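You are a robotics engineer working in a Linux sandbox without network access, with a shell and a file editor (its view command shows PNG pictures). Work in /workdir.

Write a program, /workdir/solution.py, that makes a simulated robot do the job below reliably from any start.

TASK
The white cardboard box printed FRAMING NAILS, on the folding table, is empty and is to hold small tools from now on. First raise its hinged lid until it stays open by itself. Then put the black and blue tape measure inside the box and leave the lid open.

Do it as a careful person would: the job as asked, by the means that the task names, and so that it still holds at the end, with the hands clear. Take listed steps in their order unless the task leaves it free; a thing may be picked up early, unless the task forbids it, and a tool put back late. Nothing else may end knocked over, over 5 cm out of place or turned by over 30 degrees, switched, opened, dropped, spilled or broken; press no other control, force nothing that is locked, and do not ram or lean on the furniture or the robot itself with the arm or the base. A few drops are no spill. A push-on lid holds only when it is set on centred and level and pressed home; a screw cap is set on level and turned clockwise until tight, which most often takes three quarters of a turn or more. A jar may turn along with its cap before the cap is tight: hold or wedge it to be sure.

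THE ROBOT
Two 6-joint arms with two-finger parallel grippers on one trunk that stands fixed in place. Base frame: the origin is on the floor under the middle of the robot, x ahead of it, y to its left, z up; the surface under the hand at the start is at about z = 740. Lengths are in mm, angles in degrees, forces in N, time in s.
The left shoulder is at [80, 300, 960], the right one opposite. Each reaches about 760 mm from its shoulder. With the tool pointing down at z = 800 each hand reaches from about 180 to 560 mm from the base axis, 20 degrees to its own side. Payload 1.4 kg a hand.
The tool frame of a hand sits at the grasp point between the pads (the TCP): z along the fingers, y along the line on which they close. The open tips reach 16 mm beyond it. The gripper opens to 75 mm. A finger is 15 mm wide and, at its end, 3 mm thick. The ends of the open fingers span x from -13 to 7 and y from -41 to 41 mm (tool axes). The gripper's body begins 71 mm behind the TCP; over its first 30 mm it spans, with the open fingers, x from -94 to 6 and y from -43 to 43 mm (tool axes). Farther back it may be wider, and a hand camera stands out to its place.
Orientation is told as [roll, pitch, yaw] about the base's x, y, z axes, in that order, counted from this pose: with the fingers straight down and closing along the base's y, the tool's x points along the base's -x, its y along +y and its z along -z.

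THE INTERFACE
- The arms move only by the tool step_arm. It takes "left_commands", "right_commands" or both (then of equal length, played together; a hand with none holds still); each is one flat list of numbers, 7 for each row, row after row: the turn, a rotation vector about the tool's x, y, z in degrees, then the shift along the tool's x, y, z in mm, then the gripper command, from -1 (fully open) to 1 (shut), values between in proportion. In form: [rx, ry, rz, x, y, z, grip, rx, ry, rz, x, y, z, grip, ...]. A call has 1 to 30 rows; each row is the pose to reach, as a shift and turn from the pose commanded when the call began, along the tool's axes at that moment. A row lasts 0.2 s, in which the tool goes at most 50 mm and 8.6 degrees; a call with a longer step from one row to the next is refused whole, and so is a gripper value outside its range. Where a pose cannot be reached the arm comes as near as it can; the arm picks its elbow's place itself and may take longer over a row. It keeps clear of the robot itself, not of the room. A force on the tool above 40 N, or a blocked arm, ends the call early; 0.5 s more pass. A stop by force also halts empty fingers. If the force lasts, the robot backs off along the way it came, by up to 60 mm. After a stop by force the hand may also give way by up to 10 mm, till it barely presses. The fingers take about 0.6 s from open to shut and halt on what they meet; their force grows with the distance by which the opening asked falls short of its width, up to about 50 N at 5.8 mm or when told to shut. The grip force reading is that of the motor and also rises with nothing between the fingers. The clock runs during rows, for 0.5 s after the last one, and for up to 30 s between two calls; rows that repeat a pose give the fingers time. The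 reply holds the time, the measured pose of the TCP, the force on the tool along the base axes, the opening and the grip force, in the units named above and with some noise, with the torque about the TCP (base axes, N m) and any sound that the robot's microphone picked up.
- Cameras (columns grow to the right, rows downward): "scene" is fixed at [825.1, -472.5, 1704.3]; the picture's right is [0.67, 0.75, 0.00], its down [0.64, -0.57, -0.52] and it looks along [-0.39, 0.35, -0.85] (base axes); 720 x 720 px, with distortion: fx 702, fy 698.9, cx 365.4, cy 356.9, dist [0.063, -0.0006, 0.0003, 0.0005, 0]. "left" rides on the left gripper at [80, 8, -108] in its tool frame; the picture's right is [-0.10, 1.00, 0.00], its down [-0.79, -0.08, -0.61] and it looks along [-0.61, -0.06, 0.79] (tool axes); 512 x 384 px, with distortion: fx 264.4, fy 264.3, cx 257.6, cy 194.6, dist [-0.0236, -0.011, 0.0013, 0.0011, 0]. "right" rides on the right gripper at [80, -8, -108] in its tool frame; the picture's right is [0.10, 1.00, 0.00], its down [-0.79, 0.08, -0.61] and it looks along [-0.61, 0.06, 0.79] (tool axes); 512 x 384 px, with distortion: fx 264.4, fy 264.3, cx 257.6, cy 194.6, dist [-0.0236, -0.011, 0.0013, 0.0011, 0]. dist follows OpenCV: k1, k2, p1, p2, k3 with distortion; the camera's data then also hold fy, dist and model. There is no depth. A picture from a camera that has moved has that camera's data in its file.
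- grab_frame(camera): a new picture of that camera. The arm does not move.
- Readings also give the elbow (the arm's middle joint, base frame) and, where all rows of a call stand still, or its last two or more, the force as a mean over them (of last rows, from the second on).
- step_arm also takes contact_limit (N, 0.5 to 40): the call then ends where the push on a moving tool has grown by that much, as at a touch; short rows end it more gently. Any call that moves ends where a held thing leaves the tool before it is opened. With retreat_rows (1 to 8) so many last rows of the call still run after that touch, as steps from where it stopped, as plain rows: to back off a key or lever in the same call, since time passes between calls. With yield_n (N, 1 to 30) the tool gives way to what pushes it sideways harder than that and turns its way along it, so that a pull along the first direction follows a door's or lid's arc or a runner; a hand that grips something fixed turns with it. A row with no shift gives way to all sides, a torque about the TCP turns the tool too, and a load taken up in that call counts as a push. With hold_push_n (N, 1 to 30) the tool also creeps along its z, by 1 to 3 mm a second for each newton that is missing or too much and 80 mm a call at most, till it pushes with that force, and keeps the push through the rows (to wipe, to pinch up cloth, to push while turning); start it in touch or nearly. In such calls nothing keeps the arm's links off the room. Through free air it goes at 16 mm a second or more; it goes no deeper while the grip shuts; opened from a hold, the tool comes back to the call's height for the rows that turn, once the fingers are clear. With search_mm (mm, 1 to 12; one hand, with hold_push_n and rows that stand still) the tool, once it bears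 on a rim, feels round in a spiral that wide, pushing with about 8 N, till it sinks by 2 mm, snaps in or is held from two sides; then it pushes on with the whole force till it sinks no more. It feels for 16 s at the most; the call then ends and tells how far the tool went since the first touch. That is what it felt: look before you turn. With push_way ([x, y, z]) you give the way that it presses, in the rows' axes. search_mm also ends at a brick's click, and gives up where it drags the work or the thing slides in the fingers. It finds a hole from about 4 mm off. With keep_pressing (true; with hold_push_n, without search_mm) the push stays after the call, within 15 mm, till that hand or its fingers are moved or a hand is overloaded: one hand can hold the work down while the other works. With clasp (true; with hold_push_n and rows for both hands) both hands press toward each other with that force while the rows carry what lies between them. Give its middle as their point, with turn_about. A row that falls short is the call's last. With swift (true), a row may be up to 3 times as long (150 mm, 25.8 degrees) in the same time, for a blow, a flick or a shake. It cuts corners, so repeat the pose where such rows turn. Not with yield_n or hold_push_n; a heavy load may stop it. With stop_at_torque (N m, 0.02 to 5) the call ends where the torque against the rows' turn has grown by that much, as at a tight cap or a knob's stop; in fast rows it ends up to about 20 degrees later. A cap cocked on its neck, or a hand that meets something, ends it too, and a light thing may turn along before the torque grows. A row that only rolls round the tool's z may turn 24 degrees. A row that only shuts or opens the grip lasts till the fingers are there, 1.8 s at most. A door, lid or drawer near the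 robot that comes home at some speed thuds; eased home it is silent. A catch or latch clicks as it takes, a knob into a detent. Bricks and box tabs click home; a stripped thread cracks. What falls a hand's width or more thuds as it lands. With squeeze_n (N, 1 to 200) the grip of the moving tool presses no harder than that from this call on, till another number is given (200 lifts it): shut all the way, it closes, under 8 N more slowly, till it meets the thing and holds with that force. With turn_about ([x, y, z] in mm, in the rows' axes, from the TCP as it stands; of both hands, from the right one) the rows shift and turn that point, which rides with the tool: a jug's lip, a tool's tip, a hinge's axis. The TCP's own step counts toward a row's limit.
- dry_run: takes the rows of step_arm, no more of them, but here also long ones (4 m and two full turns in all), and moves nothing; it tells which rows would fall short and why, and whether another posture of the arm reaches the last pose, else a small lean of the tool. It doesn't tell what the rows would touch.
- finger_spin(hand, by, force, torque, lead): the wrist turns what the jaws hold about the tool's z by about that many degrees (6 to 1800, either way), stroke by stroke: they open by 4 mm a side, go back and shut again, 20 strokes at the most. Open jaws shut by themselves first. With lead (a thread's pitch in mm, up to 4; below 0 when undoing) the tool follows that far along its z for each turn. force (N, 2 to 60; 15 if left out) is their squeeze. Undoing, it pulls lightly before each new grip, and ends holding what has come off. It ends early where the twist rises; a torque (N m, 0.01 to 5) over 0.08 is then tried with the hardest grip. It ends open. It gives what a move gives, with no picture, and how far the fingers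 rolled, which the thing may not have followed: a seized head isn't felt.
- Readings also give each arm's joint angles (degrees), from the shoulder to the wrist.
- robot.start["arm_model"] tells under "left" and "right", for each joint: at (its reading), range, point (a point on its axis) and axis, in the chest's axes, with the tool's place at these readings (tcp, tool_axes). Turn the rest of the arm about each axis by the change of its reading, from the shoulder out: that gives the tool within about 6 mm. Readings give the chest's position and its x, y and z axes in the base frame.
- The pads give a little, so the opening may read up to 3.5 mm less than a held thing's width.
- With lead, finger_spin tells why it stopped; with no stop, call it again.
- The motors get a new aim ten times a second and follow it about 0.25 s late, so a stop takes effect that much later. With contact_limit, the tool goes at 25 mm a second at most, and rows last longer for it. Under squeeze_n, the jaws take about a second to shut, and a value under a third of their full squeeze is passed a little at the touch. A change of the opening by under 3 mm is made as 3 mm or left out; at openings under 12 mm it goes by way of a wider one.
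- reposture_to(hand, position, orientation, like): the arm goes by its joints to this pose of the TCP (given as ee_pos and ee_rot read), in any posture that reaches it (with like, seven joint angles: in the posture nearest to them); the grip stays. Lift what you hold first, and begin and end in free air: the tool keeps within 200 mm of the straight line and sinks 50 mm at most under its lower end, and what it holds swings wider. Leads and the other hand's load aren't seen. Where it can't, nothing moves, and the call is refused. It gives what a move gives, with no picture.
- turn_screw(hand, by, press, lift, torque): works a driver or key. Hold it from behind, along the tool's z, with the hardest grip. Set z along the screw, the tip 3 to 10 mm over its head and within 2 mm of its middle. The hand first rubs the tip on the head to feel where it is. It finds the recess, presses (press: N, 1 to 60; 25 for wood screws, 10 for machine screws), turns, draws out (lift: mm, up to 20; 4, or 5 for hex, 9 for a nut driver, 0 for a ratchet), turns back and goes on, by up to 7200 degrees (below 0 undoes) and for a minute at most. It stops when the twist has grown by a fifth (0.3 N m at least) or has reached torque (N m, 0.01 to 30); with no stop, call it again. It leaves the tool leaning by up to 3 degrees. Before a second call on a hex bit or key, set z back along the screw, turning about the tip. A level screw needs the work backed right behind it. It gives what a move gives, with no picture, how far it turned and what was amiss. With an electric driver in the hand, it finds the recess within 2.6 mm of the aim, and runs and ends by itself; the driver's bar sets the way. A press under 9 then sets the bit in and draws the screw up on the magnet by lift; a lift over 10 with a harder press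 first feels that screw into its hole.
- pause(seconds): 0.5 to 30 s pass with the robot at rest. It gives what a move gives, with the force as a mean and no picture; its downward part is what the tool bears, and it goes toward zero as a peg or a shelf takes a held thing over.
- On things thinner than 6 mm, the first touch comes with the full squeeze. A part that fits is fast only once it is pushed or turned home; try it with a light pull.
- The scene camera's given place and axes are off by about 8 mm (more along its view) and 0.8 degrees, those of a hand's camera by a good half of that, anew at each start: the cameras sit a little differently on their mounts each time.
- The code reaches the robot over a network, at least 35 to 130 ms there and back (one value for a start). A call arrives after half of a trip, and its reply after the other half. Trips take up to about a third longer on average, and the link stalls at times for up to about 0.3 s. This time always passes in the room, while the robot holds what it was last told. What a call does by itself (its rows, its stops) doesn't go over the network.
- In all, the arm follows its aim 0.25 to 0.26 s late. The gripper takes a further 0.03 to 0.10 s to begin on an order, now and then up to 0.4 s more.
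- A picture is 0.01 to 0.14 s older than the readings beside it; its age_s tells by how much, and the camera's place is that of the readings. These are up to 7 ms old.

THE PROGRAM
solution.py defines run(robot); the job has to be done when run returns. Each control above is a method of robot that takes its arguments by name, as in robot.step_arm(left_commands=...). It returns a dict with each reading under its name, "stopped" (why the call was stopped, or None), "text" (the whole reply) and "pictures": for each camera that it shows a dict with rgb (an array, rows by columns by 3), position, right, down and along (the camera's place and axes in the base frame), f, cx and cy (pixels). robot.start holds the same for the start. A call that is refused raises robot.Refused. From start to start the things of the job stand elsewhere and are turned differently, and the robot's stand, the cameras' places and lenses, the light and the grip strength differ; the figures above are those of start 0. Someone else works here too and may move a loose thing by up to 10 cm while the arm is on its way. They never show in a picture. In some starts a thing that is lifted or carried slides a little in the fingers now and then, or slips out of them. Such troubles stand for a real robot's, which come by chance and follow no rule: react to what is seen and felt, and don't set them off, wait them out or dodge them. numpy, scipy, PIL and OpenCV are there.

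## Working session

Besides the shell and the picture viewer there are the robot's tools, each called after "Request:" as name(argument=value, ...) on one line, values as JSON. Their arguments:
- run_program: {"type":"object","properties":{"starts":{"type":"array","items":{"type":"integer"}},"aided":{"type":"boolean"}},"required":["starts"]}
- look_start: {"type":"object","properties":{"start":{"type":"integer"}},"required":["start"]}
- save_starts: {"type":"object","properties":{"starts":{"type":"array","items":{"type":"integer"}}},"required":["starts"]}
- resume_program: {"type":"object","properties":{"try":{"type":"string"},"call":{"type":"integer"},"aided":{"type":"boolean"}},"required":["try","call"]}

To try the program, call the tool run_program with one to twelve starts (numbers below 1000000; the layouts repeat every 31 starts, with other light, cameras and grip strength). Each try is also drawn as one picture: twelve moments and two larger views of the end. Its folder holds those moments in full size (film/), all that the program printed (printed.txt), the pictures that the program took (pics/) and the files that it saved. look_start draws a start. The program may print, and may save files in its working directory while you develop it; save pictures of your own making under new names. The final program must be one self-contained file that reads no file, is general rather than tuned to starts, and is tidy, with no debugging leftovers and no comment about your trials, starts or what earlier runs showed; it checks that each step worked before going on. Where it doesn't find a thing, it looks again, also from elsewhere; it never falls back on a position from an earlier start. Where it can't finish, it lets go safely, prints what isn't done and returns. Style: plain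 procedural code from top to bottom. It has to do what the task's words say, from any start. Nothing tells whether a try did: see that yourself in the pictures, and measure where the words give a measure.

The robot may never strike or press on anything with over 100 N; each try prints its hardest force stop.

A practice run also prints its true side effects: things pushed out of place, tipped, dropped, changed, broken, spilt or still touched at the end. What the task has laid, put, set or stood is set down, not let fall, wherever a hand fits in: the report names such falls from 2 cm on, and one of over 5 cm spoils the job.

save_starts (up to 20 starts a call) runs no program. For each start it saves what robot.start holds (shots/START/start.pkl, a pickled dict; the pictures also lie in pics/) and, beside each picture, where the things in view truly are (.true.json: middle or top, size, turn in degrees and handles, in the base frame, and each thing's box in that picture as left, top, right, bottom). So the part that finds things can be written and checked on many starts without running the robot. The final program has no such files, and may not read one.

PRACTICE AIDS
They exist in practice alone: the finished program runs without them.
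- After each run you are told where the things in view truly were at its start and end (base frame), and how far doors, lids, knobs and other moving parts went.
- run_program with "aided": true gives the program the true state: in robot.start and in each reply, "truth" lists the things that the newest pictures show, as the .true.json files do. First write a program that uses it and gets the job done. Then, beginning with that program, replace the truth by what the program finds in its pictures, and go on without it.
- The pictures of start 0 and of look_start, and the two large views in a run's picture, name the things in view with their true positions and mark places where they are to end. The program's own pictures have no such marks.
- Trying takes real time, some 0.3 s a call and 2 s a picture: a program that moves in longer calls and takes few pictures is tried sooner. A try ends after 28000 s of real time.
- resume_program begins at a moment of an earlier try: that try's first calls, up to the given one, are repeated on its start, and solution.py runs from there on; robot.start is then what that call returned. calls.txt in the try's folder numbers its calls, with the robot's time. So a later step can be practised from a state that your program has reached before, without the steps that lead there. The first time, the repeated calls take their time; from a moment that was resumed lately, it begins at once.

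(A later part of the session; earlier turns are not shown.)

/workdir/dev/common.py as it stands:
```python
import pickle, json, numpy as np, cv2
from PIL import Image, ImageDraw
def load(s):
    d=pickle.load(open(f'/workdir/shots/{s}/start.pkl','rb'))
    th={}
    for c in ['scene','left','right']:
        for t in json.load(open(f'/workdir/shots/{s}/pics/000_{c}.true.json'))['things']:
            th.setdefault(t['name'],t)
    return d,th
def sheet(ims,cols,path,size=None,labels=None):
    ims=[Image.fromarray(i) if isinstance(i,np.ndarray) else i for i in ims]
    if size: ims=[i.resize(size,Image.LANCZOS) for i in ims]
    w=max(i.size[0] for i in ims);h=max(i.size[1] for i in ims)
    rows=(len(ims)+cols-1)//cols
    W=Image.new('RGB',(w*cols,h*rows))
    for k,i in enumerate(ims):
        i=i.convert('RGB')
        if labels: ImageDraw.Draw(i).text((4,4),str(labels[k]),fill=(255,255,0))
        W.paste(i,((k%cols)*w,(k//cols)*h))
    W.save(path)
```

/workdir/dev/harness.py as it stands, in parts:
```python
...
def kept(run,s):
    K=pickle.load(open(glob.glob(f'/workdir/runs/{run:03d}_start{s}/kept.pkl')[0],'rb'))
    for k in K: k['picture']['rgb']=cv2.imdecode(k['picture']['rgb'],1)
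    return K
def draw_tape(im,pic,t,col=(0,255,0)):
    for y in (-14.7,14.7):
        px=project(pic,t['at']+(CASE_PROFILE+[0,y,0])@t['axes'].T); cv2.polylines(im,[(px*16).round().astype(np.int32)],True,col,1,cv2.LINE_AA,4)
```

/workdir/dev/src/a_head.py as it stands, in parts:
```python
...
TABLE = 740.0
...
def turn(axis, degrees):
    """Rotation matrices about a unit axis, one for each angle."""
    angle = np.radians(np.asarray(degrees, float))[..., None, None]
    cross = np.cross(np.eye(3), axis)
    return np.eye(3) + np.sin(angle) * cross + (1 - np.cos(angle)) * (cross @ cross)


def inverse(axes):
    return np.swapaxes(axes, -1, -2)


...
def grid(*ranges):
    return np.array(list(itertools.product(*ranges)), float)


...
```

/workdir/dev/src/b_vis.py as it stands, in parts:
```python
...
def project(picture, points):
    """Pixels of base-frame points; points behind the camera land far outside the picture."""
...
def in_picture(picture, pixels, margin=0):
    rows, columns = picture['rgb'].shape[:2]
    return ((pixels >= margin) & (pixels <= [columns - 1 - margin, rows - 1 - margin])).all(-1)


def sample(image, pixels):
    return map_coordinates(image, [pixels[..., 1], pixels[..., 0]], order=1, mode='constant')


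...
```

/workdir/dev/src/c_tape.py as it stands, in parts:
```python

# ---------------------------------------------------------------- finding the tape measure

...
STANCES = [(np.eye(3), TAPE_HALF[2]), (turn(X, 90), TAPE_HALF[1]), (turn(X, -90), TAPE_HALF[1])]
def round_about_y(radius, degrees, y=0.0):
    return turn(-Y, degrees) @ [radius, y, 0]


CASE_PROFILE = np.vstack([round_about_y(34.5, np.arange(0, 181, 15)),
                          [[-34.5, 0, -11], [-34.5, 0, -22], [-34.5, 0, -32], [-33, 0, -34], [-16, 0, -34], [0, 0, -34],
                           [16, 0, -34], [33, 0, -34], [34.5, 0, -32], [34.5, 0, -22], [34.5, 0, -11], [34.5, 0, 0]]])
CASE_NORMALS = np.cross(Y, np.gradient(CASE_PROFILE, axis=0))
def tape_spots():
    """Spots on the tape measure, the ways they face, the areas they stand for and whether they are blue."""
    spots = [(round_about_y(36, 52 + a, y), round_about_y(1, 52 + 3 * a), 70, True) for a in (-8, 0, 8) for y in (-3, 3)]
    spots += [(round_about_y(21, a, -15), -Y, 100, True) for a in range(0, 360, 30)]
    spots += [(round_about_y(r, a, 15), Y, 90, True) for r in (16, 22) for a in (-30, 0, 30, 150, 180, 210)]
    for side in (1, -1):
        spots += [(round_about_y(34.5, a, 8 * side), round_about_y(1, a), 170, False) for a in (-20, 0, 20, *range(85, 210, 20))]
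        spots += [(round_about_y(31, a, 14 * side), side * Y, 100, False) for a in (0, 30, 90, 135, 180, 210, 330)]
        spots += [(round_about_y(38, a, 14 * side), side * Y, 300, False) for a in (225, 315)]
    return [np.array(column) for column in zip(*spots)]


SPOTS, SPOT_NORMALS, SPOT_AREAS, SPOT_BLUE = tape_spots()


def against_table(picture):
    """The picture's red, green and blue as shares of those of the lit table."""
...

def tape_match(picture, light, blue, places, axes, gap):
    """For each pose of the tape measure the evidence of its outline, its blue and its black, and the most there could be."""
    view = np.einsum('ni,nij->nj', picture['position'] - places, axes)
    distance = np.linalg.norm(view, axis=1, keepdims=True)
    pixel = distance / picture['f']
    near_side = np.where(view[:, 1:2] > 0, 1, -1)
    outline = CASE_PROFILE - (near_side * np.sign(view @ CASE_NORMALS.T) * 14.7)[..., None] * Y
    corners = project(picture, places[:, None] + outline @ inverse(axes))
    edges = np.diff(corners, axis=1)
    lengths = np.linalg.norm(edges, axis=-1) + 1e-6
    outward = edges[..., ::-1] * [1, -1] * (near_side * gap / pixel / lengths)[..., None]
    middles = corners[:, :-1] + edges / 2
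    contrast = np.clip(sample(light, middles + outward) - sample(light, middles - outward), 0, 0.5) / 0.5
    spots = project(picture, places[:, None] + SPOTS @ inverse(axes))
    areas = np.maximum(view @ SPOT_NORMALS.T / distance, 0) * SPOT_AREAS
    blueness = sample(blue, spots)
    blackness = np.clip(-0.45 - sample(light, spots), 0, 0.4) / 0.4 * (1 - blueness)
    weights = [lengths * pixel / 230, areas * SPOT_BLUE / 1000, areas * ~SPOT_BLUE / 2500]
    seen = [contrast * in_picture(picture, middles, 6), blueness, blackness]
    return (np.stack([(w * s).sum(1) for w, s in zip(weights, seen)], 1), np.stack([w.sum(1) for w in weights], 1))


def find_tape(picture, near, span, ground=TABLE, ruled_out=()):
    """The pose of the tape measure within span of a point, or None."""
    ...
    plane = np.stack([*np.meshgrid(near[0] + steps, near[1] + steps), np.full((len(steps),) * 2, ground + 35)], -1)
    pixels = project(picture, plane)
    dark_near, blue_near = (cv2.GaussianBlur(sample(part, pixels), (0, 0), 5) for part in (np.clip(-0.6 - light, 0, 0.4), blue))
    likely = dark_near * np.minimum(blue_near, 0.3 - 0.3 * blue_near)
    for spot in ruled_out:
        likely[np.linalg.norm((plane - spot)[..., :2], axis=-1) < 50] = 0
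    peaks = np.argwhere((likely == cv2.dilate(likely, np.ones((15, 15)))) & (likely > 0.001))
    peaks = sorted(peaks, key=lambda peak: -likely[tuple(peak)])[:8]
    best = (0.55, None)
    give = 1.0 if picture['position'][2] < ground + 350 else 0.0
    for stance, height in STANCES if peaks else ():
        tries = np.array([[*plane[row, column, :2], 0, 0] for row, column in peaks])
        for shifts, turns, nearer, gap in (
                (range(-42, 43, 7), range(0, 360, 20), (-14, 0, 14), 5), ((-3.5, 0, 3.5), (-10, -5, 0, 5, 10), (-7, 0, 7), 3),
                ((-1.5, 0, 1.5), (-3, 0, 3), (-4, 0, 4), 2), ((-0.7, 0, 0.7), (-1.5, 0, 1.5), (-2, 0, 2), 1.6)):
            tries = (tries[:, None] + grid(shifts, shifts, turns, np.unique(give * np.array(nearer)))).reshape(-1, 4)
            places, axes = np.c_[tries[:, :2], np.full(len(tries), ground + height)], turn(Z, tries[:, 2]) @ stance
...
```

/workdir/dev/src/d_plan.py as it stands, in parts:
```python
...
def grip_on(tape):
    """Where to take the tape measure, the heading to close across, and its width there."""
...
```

```bash
cd /workdir/dev; cat > t11.py <<'EOF'
from harness import *
import sys
# collect every kept picture with the truth
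S=[]
for f in sorted(glob.glob('/workdir/runs/0*_start*/kept.pkl')):
    run=int(f.split('/')[-2][:3]); s=int(f.split('start')[-1].split('/')[0])
    if run<10: continue
    K=pickle.load(open(f,'rb'))
    for i,k in enumerate(K[:26]):
        if k['truth'].get('tape measure'): S.append((run,s,i,k))
print(len(S), sum(k['camera']!='scene' for *_,k in S))
pickle.dump(S,open('allpics.pkl','wb'))
EOF
python t11.py; cat > t12.py <<'EOF'
from harness import *
import sys
from multiprocessing import Pool
src=open('src/c_tape.py').read().replace("best = (0.55, None)","best = (0.0, None)"); exec(src)
S=pickle.load(open('allpics.pkl','rb'))
def one(e):
    run,s,i,k=e; pic=dict(k['picture'],rgb=cv2.imdecode(k['picture']['rgb'],1)); t=k['truth']['tape measure']; c=np.array(t['centre'])
    if k['camera']=='scene' or c[2]>790: return None
    px=project(pic,c); d=np.linalg.norm(c-pic['position']); out=[run,s,i,round(d)]
    if d>330 or not in_picture(pic,px,40): return None
    r=find_tape(pic,c,130,TABLE)
    if not r: return out+[0,0,0,0,999,0,0]
    p,h,w=grip_on(r)
    return out+[*np.round(r['dbg'],2),round(np.linalg.norm((r['at']-c)[:2])),round((h-t['yaw']+90)%180-90),int((w>50)!=(t['tilt']>45))]
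R=[r for r in Pool(2).map(one,S) if r]
R=np.array(R); np.set_printoptions(suppress=True,linewidth=200,precision=2)
print(len(R)); print(R[np.argsort(R[:,4])][:30]); print('yaw err',np.percentile(np.abs(R[R[:,4]>.5,9]),[50,80,90,95,100]))
np.save('t12.npy',R)
EOF
time python t12.py
```

```text
485 283
134
[[ 10.     5.    15.   301.     0.04   0.47   0.23   0.31   7.     0.     0.  ]
 [ 12.    50.    15.   206.     0.39   0.43   0.9    0.77   6.    -1.     0.  ]
 [ 12.    50.    12.   206.     0.41   0.57   0.31   0.81  15.    -8.     0.  ]
 [ 12.    53.    12.   253.     0.43   0.6    0.83   0.56   5.     6.     0.  ]
 [ 12.    50.    17.   222.     0.45   0.47   0.86   0.78   6.     0.     0.  ]
 [ 12.    50.    23.   222.     0.46   0.46   0.94   0.83  14.    -6.     0.  ]
 [ 12.    50.    21.   223.     0.49   0.46   0.89   0.87   6.     0.     0.  ]
 [ 10.     1.    12.   237.     0.51   0.44   0.58   0.85  13.     9.     0.  ]
 [ 12.    56.    12.   224.     0.51   0.67   0.21   0.74   7.    37.     0.  ]
 [ 12.    50.     9.   220.     0.53   0.52   0.88   0.83  14.    -7.     0.  ]
 [ 12.    50.    19.   220.     0.53   0.48   0.97   0.85  14.    -6.     0.  ]
 [ 12.    50.    11.   220.     0.57   0.51   0.98   0.87  14.    -6.     0.  ]
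 [ 12.    50.    25.   223.     0.57   0.5    0.94   0.86  14.    -8.     0.  ]
 [ 11.    42.    12.   248.     0.58   0.65   0.5    0.83   6.   -11.     0.  ]
 [ 11.    39.     9.   232.     0.58   0.51   0.59   0.98  29.    -8.     0.  ]
 [ 11.    34.    12.   262.     0.58   0.62   0.81   0.84  16.    -6.     0.  ]
 [ 12.    56.    10.   195.     0.58   0.5    0.35   1.    22.   -12.     0.  ]
 [ 12.    47.    15.   242.     0.59   0.46   0.62   1.    17.   -28.     0.  ]
 [ 12.    50.    14.   221.     0.59   0.54   0.95   0.87  13.    -7.     0.  ]
 [ 10.     5.     9.   226.     0.6    0.59   0.39   0.94 109.    -3.     0.  ]
 [ 11.    43.     9.   220.     0.61   0.4    0.8    0.95  14.    12.     0.  ]
 [ 11.    39.    12.   233.     0.63   0.7    0.1    0.92  11.   -25.     0.  ]
 [ 11.    45.    12.   253.     0.66   0.62   0.41   0.96   6.    12.     0.  ]
 [ 12.    47.    20.   235.     0.68   0.59   0.71   1.     4.     2.     0.  ]
 [ 12.    48.    12.   258.     0.68   0.59   0.8    0.88  10.   -20.     0.  ]
 [ 12.    55.    10.   207.     0.69   0.7    0.54   0.85  10.   -10.     0.  ]
 [ 11.    38.    12.   241.     0.69   0.48   0.56   0.87  15.    34.     1.  ]
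 [ 12.    47.    24.   230.     0.7    0.69   0.41   0.99  15.     2.     0.  ]
 [ 12.    46.    12.   281.     0.7    0.71   0.29   0.87  17.    -6.     1.  ]
 [ 12.    47.    10.   194.     0.7    0.52   0.8    1.    12.   -18.     0.  ]]
yaw err [ 5.  10.  14.  17.4 37. ]
real	1m53.731s
user	3m27.811s
sys	0m11.179s
```

```bash
cd /workdir/dev; cat > t13.py <<'EOF'
from harness import *
import sys
src=open('src/c_tape.py').read().replace("best = (0.55, None)","best = (0.0, None)"); exec(src)
S={(a,b,c):k for a,b,c,k in pickle.load(open('allpics.pkl','rb'))}
R=np.load('t12.npy'); R=R[np.argsort(R[:,4])]
sel=eval(sys.argv[1]); ims=[]
for r in sel:
    k=S[tuple(int(x) for x in r[:3])]; pic=dict(k['picture'],rgb=cv2.imdecode(k['picture']['rgb'],1)); t=k['truth']['tape measure']; c=np.array(t['centre'])
    f=find_tape(pic,c,130,TABLE); px=project(pic,f['at'] if f else c); z=3
    im=cv2.resize(pic['rgb'][...,::-1],None,fx=z,fy=z,interpolation=cv2.INTER_CUBIC); im=(255*(im/255)**0.7).astype(np.uint8)
    big=dict(pic,f=pic['f']*z,fy=pic['fy']*z,cx=pic['cx']*z+1,cy=pic['cy']*z+1)
    if f: draw_tape(im,big,f)
    im=cv2.getRectSubPix(im,(300,450),tuple(px*z)); cv2.putText(im,'%d %d %d  %.2f'%(*r[:3],f['dbg'][0] if f else 0),(3,20),0,0.6,(0,255,255),2); ims.append(im)
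while len(ims)%6: ims.append(ims[0]*0)
cv2.imwrite('z.png',np.vstack([np.hstack(ims[i:i+6]) for i in range(0,len(ims),6)]))
EOF
python t13.py "R[[0,1,2,3,7,8,13,14,15,16,17,19,20,21,24,25,26,29]]"
```

```text
(no output)
```

View /workdir/dev/z.png

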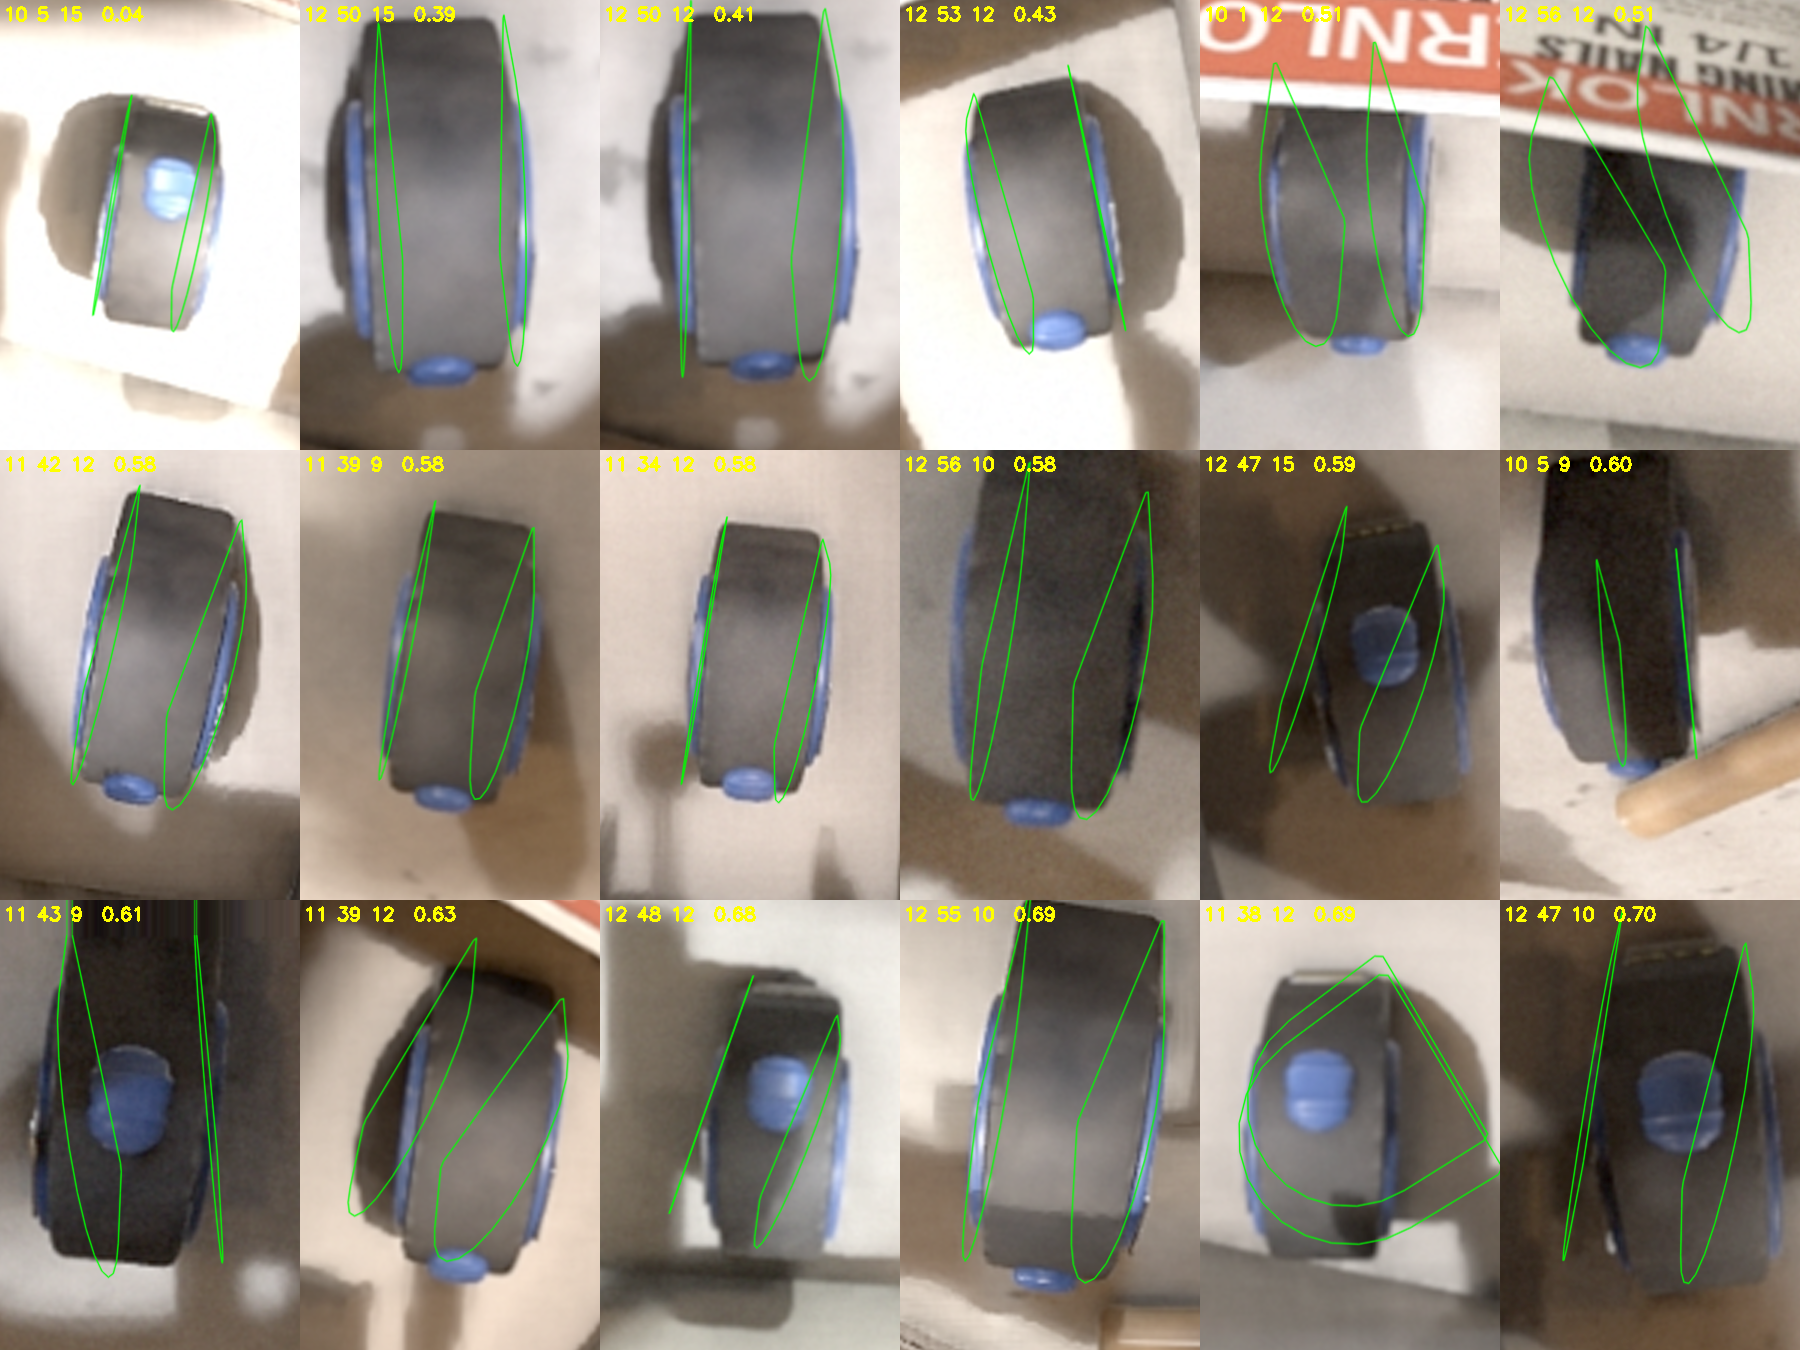

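```bash
cd /workdir/dev; cp src/c_tape.py c_tape_old.py; python - <<'EOF'
p='src/c_tape.py'; s=open(p).read()
s=s.replace("""    spots = [(round_about_y(36, 52 + a, y), round_about_y(1, 52 + 3 * a), 70, True) for a in (-8, 0, 8) for y in (-3, 3)]
""","""    spots = [(round_about_y(37, 52 + a, y), round_about_y(1, 52 + 5 * a), 70, True) for a in (-9, 0, 9) for y in (-4, 4)]
""")
s=s.replace("""SPOTS, SPOT_NORMALS, SPOT_AREAS, SPOT_BLUE = tape_spots()
""","""SPOTS, SPOT_NORMALS, SPOT_AREAS, SPOT_BLUE = tape_spots()
# The edges of the blue discs on its sides, which stand out a little and show when it is seen edge-on.
RIMS = np.vstack([round_about_y(26, np.arange(-40, 221, 20), y) for y in (-15, 15)])
""")
s=s.replace("""    weights = [lengths * pixel / 230, areas * SPOT_BLUE / 1000, areas * ~SPOT_BLUE / 2500]
    seen = [contrast * in_picture(picture, middles, 6), blueness, blackness]
""","""    edge_on = np.clip(1.5 - 5 * np.abs(view[:, 1:2]) / distance, 0, 1) * np.clip(2 - pixel, 0, 1)
    rims = edge_on * np.clip(view @ (RIMS * [1, 0, 1]).T / distance / 26 + 0.3, 0, 1) / 25
    weights = [lengths * pixel / 230, np.c_[areas * SPOT_BLUE / 1000, rims], areas * ~SPOT_BLUE / 2500]
    blue_rims = sample(wide_blue, project(picture, places[:, None] + RIMS @ inverse(axes)))
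    seen = [contrast * in_picture(picture, middles, 6), np.c_[blueness, blue_rims], blackness]
""")
s=s.replace("""    near_side = np.where""","""    wide_blue = cv2.dilate(blue, np.ones((2 * int(0.5 * gap / pixel.mean()) + 1,) * 2))
    near_side = np.where""")
open(p,'w').write(s)
EOF
time python t12.py | cut -c1-110
```

```text
134
[[ 10.     5.    15.   301.     0.01   0.44   0.16   0.48  13.    13.     1.  ]
 [ 12.    53.    12.   253.     0.41   0.63   0.2    0.72  17.     4.     1.  ]
 [ 12.    47.    15.   242.     0.47   0.47   0.36   0.97  10.     8.     0.  ]
 [ 12.    47.    22.   227.     0.5    0.43   0.45   0.98   2.     0.     0.  ]
 [ 12.    56.    12.   224.     0.52   0.66   0.23   0.75   8.    39.     0.  ]
 [ 10.     1.    12.   237.     0.52   0.37   0.56   0.84  10.    -1.     0.  ]
 [ 12.    47.    20.   235.     0.53   0.63   0.35   1.     3.     2.     0.  ]
 [ 10.    23.    12.   265.     0.54   0.69   0.25   1.    16.     0.     0.  ]
 [ 12.    48.    12.   258.     0.54   0.56   0.38   0.85  38.    76.     0.  ]
 [ 12.    47.    11.   241.     0.54   0.63   0.37   1.     3.     0.     0.  ]
 [ 11.    42.    12.   248.     0.55   0.64   0.42   0.79   7.    -8.     0.  ]
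 [ 12.    50.    23.   222.     0.55   0.44   0.6    0.84  14.    -4.     0.  ]
 [ 12.    46.     9.   235.     0.55   0.49   0.5    0.8    6.     6.     0.  ]
 [ 12.    56.    10.   195.     0.55   0.43   0.39   1.    19.     4.     0.  ]
 [ 12.    50.    12.   206.     0.56   0.56   0.55   0.82  15.    -2.     0.  ]
 [ 10.    13.    14.   225.     0.56   0.67   0.26   1.    33.     6.     0.  ]
 [ 12.    47.    18.   226.     0.56   0.49   0.45   0.98   2.     0.     0.  ]
 [ 12.    47.    13.   243.     0.57   0.65   0.34   1.     3.    -3.     0.  ]
 [ 10.    13.     8.   237.     0.58   0.64   0.3    1.    33.     4.     0.  ]
 [ 12.    50.    17.   222.     0.58   0.42   0.71   0.77  16.    -1.     0.  ]
 [ 11.    39.     9.   232.     0.58   0.48   0.39   1.    33.     1.     0.  ]
 [ 12.    50.     9.   220.     0.59   0.42   0.65   0.82  14.    -2.     0.  ]
 [ 10.    13.    17.   236.     0.59   0.54   0.67   0.83  10.     4.     0.  ]
 [ 10.     5.     9.   226.     0.6    0.54   0.36   0.95 110.     2.     0.  ]
 [ 12.    47.     9.   230.     0.6    0.54   0.41   0.97  10.     6.     0.  ]
 [ 11.    43.     9.   220.     0.6    0.42   0.43   0.99  17.    29.     1.  ]
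 [ 12.    47.    19.   190.     0.61   0.54   0.45   0.99   2.     2.     0.  ]
 [ 12.    50.    15.   206.     0.62   0.63   0.55   0.82  15.    -2.     0.  ]
 [ 12.    50.    19.   220.     0.62   0.48   0.57   0.85  14.    -6.     0.  ]
 [ 12.    50.    21.   223.     0.63   0.4    0.69   0.87  15.    -2.     0.  ]]
yaw err [ 3.   7.  12.2 22.7 76. ]
real	2m16.832s
user	4m12.814s
sys	0m12.346s
```

```bash
cd /workdir/dev; cat > t14.py <<'EOF'
from harness import *
import sys
src=open('src/c_tape.py').read().replace("best = (0.55, None)","best = (0.0, None)"); exec(src)
S={(a,b,c):k for a,b,c,k in pickle.load(open('allpics.pkl','rb'))}
sel=eval(sys.argv[1]); ims=[]; bl=[]
for r in sel:
    k=S[tuple(int(x) for x in r[:3])]; pic=dict(k['picture'],rgb=cv2.imdecode(k['picture']['rgb'],1)); t=k['truth']['tape measure']; c=np.array(t['centre'])
    f=find_tape(pic,c,130,TABLE); px=project(pic,f['at'] if f else c); z=2
    red,green,blue=against_table(pic)+0.03; b=(blue-np.maximum(red,green))/(blue+0.08)
    im=cv2.resize(pic['rgb'][...,::-1],None,fx=z,fy=z,interpolation=cv2.INTER_CUBIC); im=(255*(im/255)**0.7).astype(np.uint8)
    bm=cv2.applyColorMap(cv2.resize((np.clip((b+0.1)/0.5,0,1)*255).astype(np.uint8),None,fx=z,fy=z),cv2.COLORMAP_TURBO)
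    big=dict(pic,f=pic['f']*z,fy=pic['fy']*z,cx=pic['cx']*z+.5,cy=pic['cy']*z+.5)
    if f:
        draw_tape(im,big,f)
        for q in project(big,f['at']+RIMS@f['axes'].T): cv2.circle(bm,tuple(int(round(v)) for v in q),1,(255,255,255),-1)
    im=np.vstack([cv2.getRectSubPix(x,(200,320),tuple(px*z)) for x in (im,bm)]); cv2.putText(im,'%d %d %d  %.2f'%(*r[:3],f['dbg'][0] if f else 0),(3,20),0,0.6,(0,255,255),2); ims.append(im)
while len(ims)%9: ims.append(ims[0]*0)
cv2.imwrite('z.png',np.vstack([np.hstack(ims[i:i+9]) for i in range(0,len(ims),9)]))
EOF
python t14.py "[(10,5,15),(12,53,12),(12,47,15),(12,47,22),(10,1,12),(10,23,12),(12,48,12),(11,42,12),(12,50,23),(12,46,9),(12,56,10),(10,13,14),(10,13,8),(11,39,9),(11,43,9),(10,13,17),(12,55,10),(11,34,12)]"
```

```text
(no output)
```

View /workdir/dev/z.png

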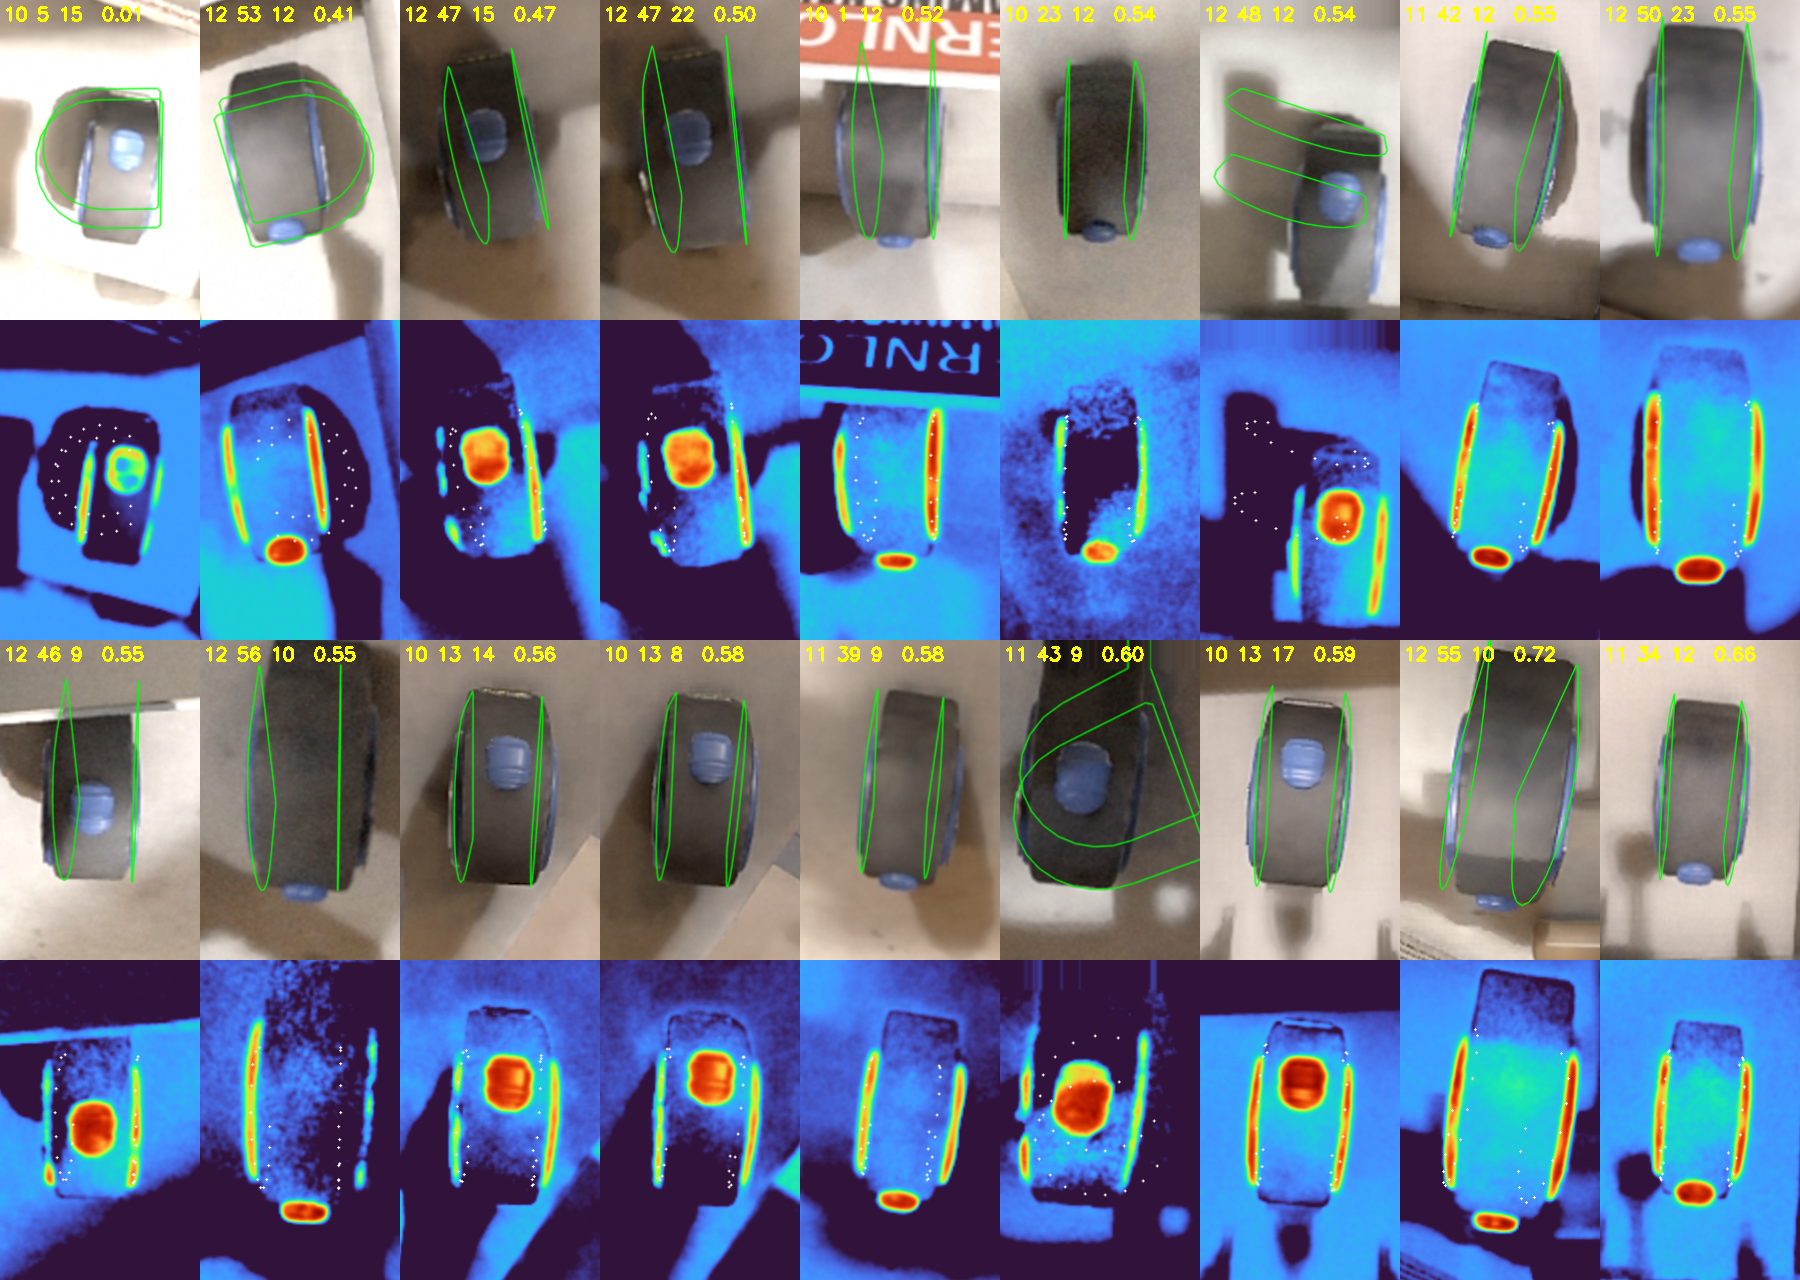

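```bash
cd /workdir/dev; python - <<'EOF'
p='src/c_tape.py'; s=open(p).read()
s=s.replace("round_about_y(26, np.arange(-40, 221, 20), y) for y in (-15, 15)","round_about_y(25, np.arange(-40, 221, 20), y) for y in (-17, 17)")
s=s.replace("/ distance / 26 + 0.3, 0, 1) / 25","/ distance / 25 + 0.3, 0, 1) / 18")
s=s.replace("round_about_y(37, 52 + a, y)","round_about_y(37.5, 52 + a, y)")
open(p,'w').write(s)
EOF
python t12.py | cut -c1-110 | sed -n '1,14p;32p'; python t14.py "[(10,5,15),(12,53,12),(12,47,15),(12,47,22),(10,1,12),(10,23,12),(12,48,12),(11,42,12),(12,50,23),(12,46,9),(12,56,10),(10,13,14),(10,13,8),(11,39,9),(11,43,9),(10,13,17),(12,55,10),(11,34,12)]"
```

```text
134
[[ 10.     5.    15.   301.     0.01   0.44   0.16   0.48  13.    13.     1.  ]
 [ 12.    48.    12.   258.     0.48   0.47   0.35   0.94  20.    88.     1.  ]
 [ 12.    56.    12.   224.     0.51   0.66   0.21   0.75   8.    39.     0.  ]
 [ 10.    13.     8.   237.     0.54   0.43   0.44   1.    32.     4.     0.  ]
 [ 12.    56.    10.   195.     0.54   0.41   0.38   1.    19.     4.     0.  ]
 [ 12.    47.    15.   242.     0.54   0.56   0.34   1.     9.     0.     0.  ]
 [ 10.    23.    12.   265.     0.54   0.67   0.26   1.    14.     0.     0.  ]
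 [ 10.     5.     9.   226.     0.55   0.5    0.33   0.95 112.     3.     0.  ]
 [ 12.    47.    20.   235.     0.56   0.6    0.34   1.     4.     2.     0.  ]
 [ 10.     1.    12.   237.     0.57   0.38   0.55   0.84   9.     0.     0.  ]
 [ 12.    46.     9.   235.     0.57   0.53   0.45   0.83   6.     6.     0.  ]
 [ 12.    47.    22.   227.     0.58   0.55   0.36   1.    11.     0.     0.  ]
 [ 11.    43.     9.   220.     0.6    0.42   0.43   0.99  17.    29.     1.  ]
yaw err [ 3.  6.  8. 14. 39.]
```

View /workdir/dev/z.png

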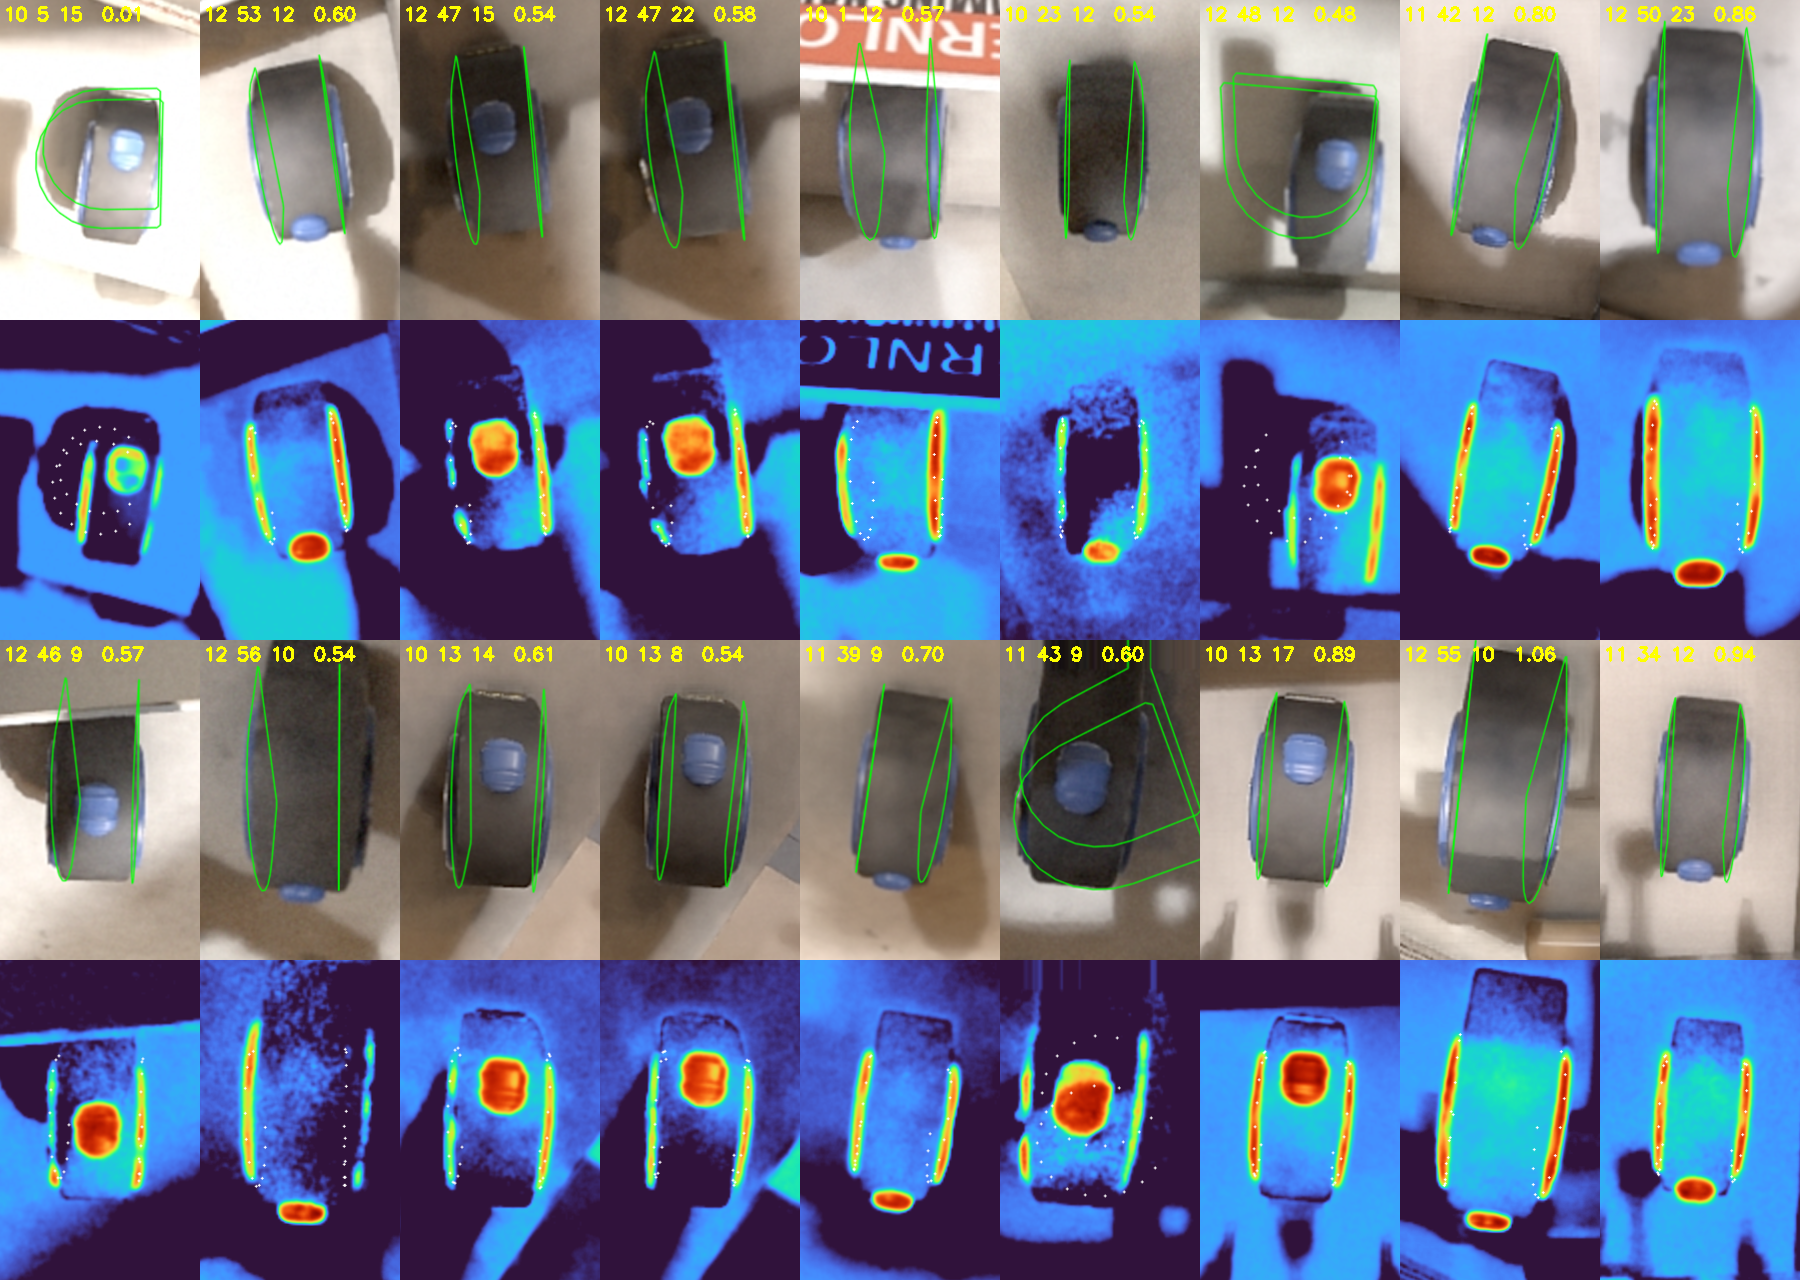

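```bash
cd /workdir/dev; python - <<'EOF'
p='src/c_tape.py'; s=open(p).read()
a=s.index("def tape_match")
s=s[:a]+'''def tape_cues(picture):
    """For each pixel how light it is, how blue, and how much it looks like a thin blue line."""
    red, green, blue = against_table(picture) + 0.03
    excess = (blue - np.maximum(red, green)) / (blue + 0.08)
    line = np.minimum(cv2.morphologyEx(excess, cv2.MORPH_TOPHAT, np.ones((11, 11))) / 0.18, excess / 0.13)
    return np.log(red), np.clip((excess - 0.1) / 0.2, 0, 1), np.clip(line, 0, 1)


def tape_match(picture, cues, places, axes, gap):
    """For each pose of the tape measure the evidence of its outline, its blue and its black, and the most there could be."""
    light, blue, line = cues
    view = np.einsum('ni,nij->nj', picture['position'] - places, axes)
    distance = np.linalg.norm(view, axis=1, keepdims=True)
    pixel = distance / picture['f']
    near_side = np.where(view[:, 1:2] > 0, 1, -1)
    outline = CASE_PROFILE - (near_side * np.sign(view @ CASE_NORMALS.T) * 14.7)[..., None] * Y
    corners = project(picture, places[:, None] + outline @ inverse(axes))
    edges = np.diff(corners, axis=1)
    lengths = np.linalg.norm(edges, axis=-1) + 1e-6
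    outward = edges[..., ::-1] * [1, -1] * (near_side * gap / pixel / lengths)[..., None]
    middles = corners[:, :-1] + edges / 2
    contrast = np.clip(sample(light, middles + outward) - sample(light, middles - outward), 0, 0.5) / 0.5
    spots = project(picture, places[:, None] + SPOTS @ inverse(axes))
    areas = np.maximum(view @ SPOT_NORMALS.T / distance, 0) * SPOT_AREAS
    blueness = sample(blue, spots)
    blackness = np.clip(-0.45 - sample(light, spots), 0, 0.4) / 0.4 * (1 - blueness)
    edge_on = np.clip(1.5 - 5 * np.abs(view[:, 1:2]) / distance, 0, 1) * np.clip(2 - pixel, 0, 1)
    rims = edge_on * np.clip(view @ (RIMS * [1, 0, 1]).T / distance / 25 + 0.3, 0, 1) / 18
    line = cv2.dilate(line, np.ones((2 * int(0.5 * gap / pixel.mean()) + 1,) * 2))
    weights = [lengths * pixel / 230, np.c_[areas * SPOT_BLUE / 1000, rims], areas * ~SPOT_BLUE / 2500]
    seen = [contrast * in_picture(picture, middles, 6),
            np.c_[blueness, sample(line, project(picture, places[:, None] + RIMS @ inverse(axes)))], blackness]
    return (np.stack([(w * s).sum(1) for w, s in zip(weights, seen)], 1), np.stack([w.sum(1) for w in weights], 1))


def find_tape(picture, near, span, ground=TABLE, ruled_out=(), expected=None):
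    """The pose of the tape measure within span of a point, or None; a pose like the expected one needs less evidence."""
    cues = light, blue, _ = tape_cues(picture)
    steps = np.arange(-span, span + 1, 4.0)
    plane = np.stack([*np.meshgrid(near[0] + steps, near[1] + steps), np.full((len(steps),) * 2, ground + 35)], -1)
    pixels = project(picture, plane)
    dark_near, blue_near = (cv2.GaussianBlur(sample(part, pixels), (0, 0), 5) for part in (np.clip(-0.6 - light, 0, 0.4), blue))
    likely = dark_near * np.minimum(blue_near, 0.3 - 0.3 * blue_near)
    for spot in ruled_out:
        likely[np.linalg.norm((plane - spot)[..., :2], axis=-1) < 50] = 0
    peaks = np.argwhere((likely == cv2.dilate(likely, np.ones((15, 15)))) & (likely > 0.001))
    peaks = sorted(peaks, key=lambda peak: -likely[tuple(peak)])[:8]
    best = (0.55, None)
    give = 1.0 if picture['position'][2] < ground + 350 else 0.0
    for stance, height in STANCES if peaks else ():
        tries = np.array([[*plane[row, column, :2], 0, 0] for row, column in peaks])
        for shifts, turns, nearer, gap in (
                (range(-42, 43, 7), range(0, 360, 20), (-14, 0, 14), 5), ((-3.5, 0, 3.5), (-10, -5, 0, 5, 10), (-7, 0, 7), 3),
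                ((-1.5, 0, 1.5), (-3, 0, 3), (-4, 0, 4), 2), ((-0.7, 0, 0.7), (-1.5, 0, 1.5), (-2, 0, 2), 1.6)):
            tries = (tries[:, None] + grid(shifts, shifts, turns, np.unique(give * np.array(nearer)))).reshape(-1, 4)
            places, axes = np.c_[tries[:, :2], np.full(len(tries), ground + height)], turn(Z, tries[:, 2]) @ stance
            sight = picture['position'] - places
            places += sight * tries[:, 3:] / np.linalg.norm(sight, axis=1, keepdims=True)
            found, possible = tape_match(picture, cues, places, axes, gap)
            scores = (found - possible * [0.25, 0.3, 0.6]).sum(1) - 8 * np.maximum(0.03 - found[:, 1], 0)
            scores -= (tries[:, 3] / 60) ** 2
            if expected:
                alike = np.abs(axes[..., 1] @ expected['axes'][:, 1]) > 0.94
                scores += 0.15 * alike * (np.linalg.norm(places - expected['at'], axis=1) < 50)
            tries = tries[np.argsort(-scores)[:60 if gap > 3 else 10]]
        k = scores.argmax()
        if scores[k] > best[0]:
            best = scores[k], {'at': places[k], 'axes': axes[k], 'dbg': (scores[k], *found[k] / possible[k])}
    return best[1]
'''
open(p,'w').write(s)
EOF
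python t12.py | cut -c1-110 | sed -n '1,14p;32p'
```

```text
134
[[ 10.     5.    15.   301.     0.24   0.47   0.47   0.3    6.     2.     0.  ]
 [ 12.    56.    12.   224.     0.5    0.53   0.44   0.7    4.    -7.     0.  ]
 [ 10.     5.     9.   226.     0.66   0.55   0.38   0.99  86.   -12.     0.  ]
 [ 12.    47.    24.   230.     0.67   0.63   0.34   0.99  12.     4.     0.  ]
 [ 12.    56.    10.   195.     0.67   0.43   0.48   1.    19.     4.     0.  ]
 [ 10.     1.    12.   237.     0.74   0.41   0.73   0.83   3.     2.     0.  ]
 [ 10.    21.    12.   284.     0.77   0.64   0.37   0.99  58.     8.     0.  ]
 [ 12.    48.    12.   258.     0.79   0.37   0.79   0.83  11.    -2.     0.  ]
 [ 12.    47.     9.   230.     0.81   0.57   0.52   1.    10.     0.     0.  ]
 [ 12.    47.    15.   242.     0.83   0.51   0.6    1.     9.     2.     0.  ]
 [ 11.    43.     9.   220.     0.84   0.28   0.79   0.99  13.    -2.     0.  ]
 [ 12.    53.    12.   253.     0.86   0.56   0.85   0.54   7.     1.     0.  ]
 [ 10.     5.    13.   190.     0.86   0.75   0.29   0.98   8.   -12.     0.  ]
yaw err [ 2.5  6.   8.  10.  14. ]
```

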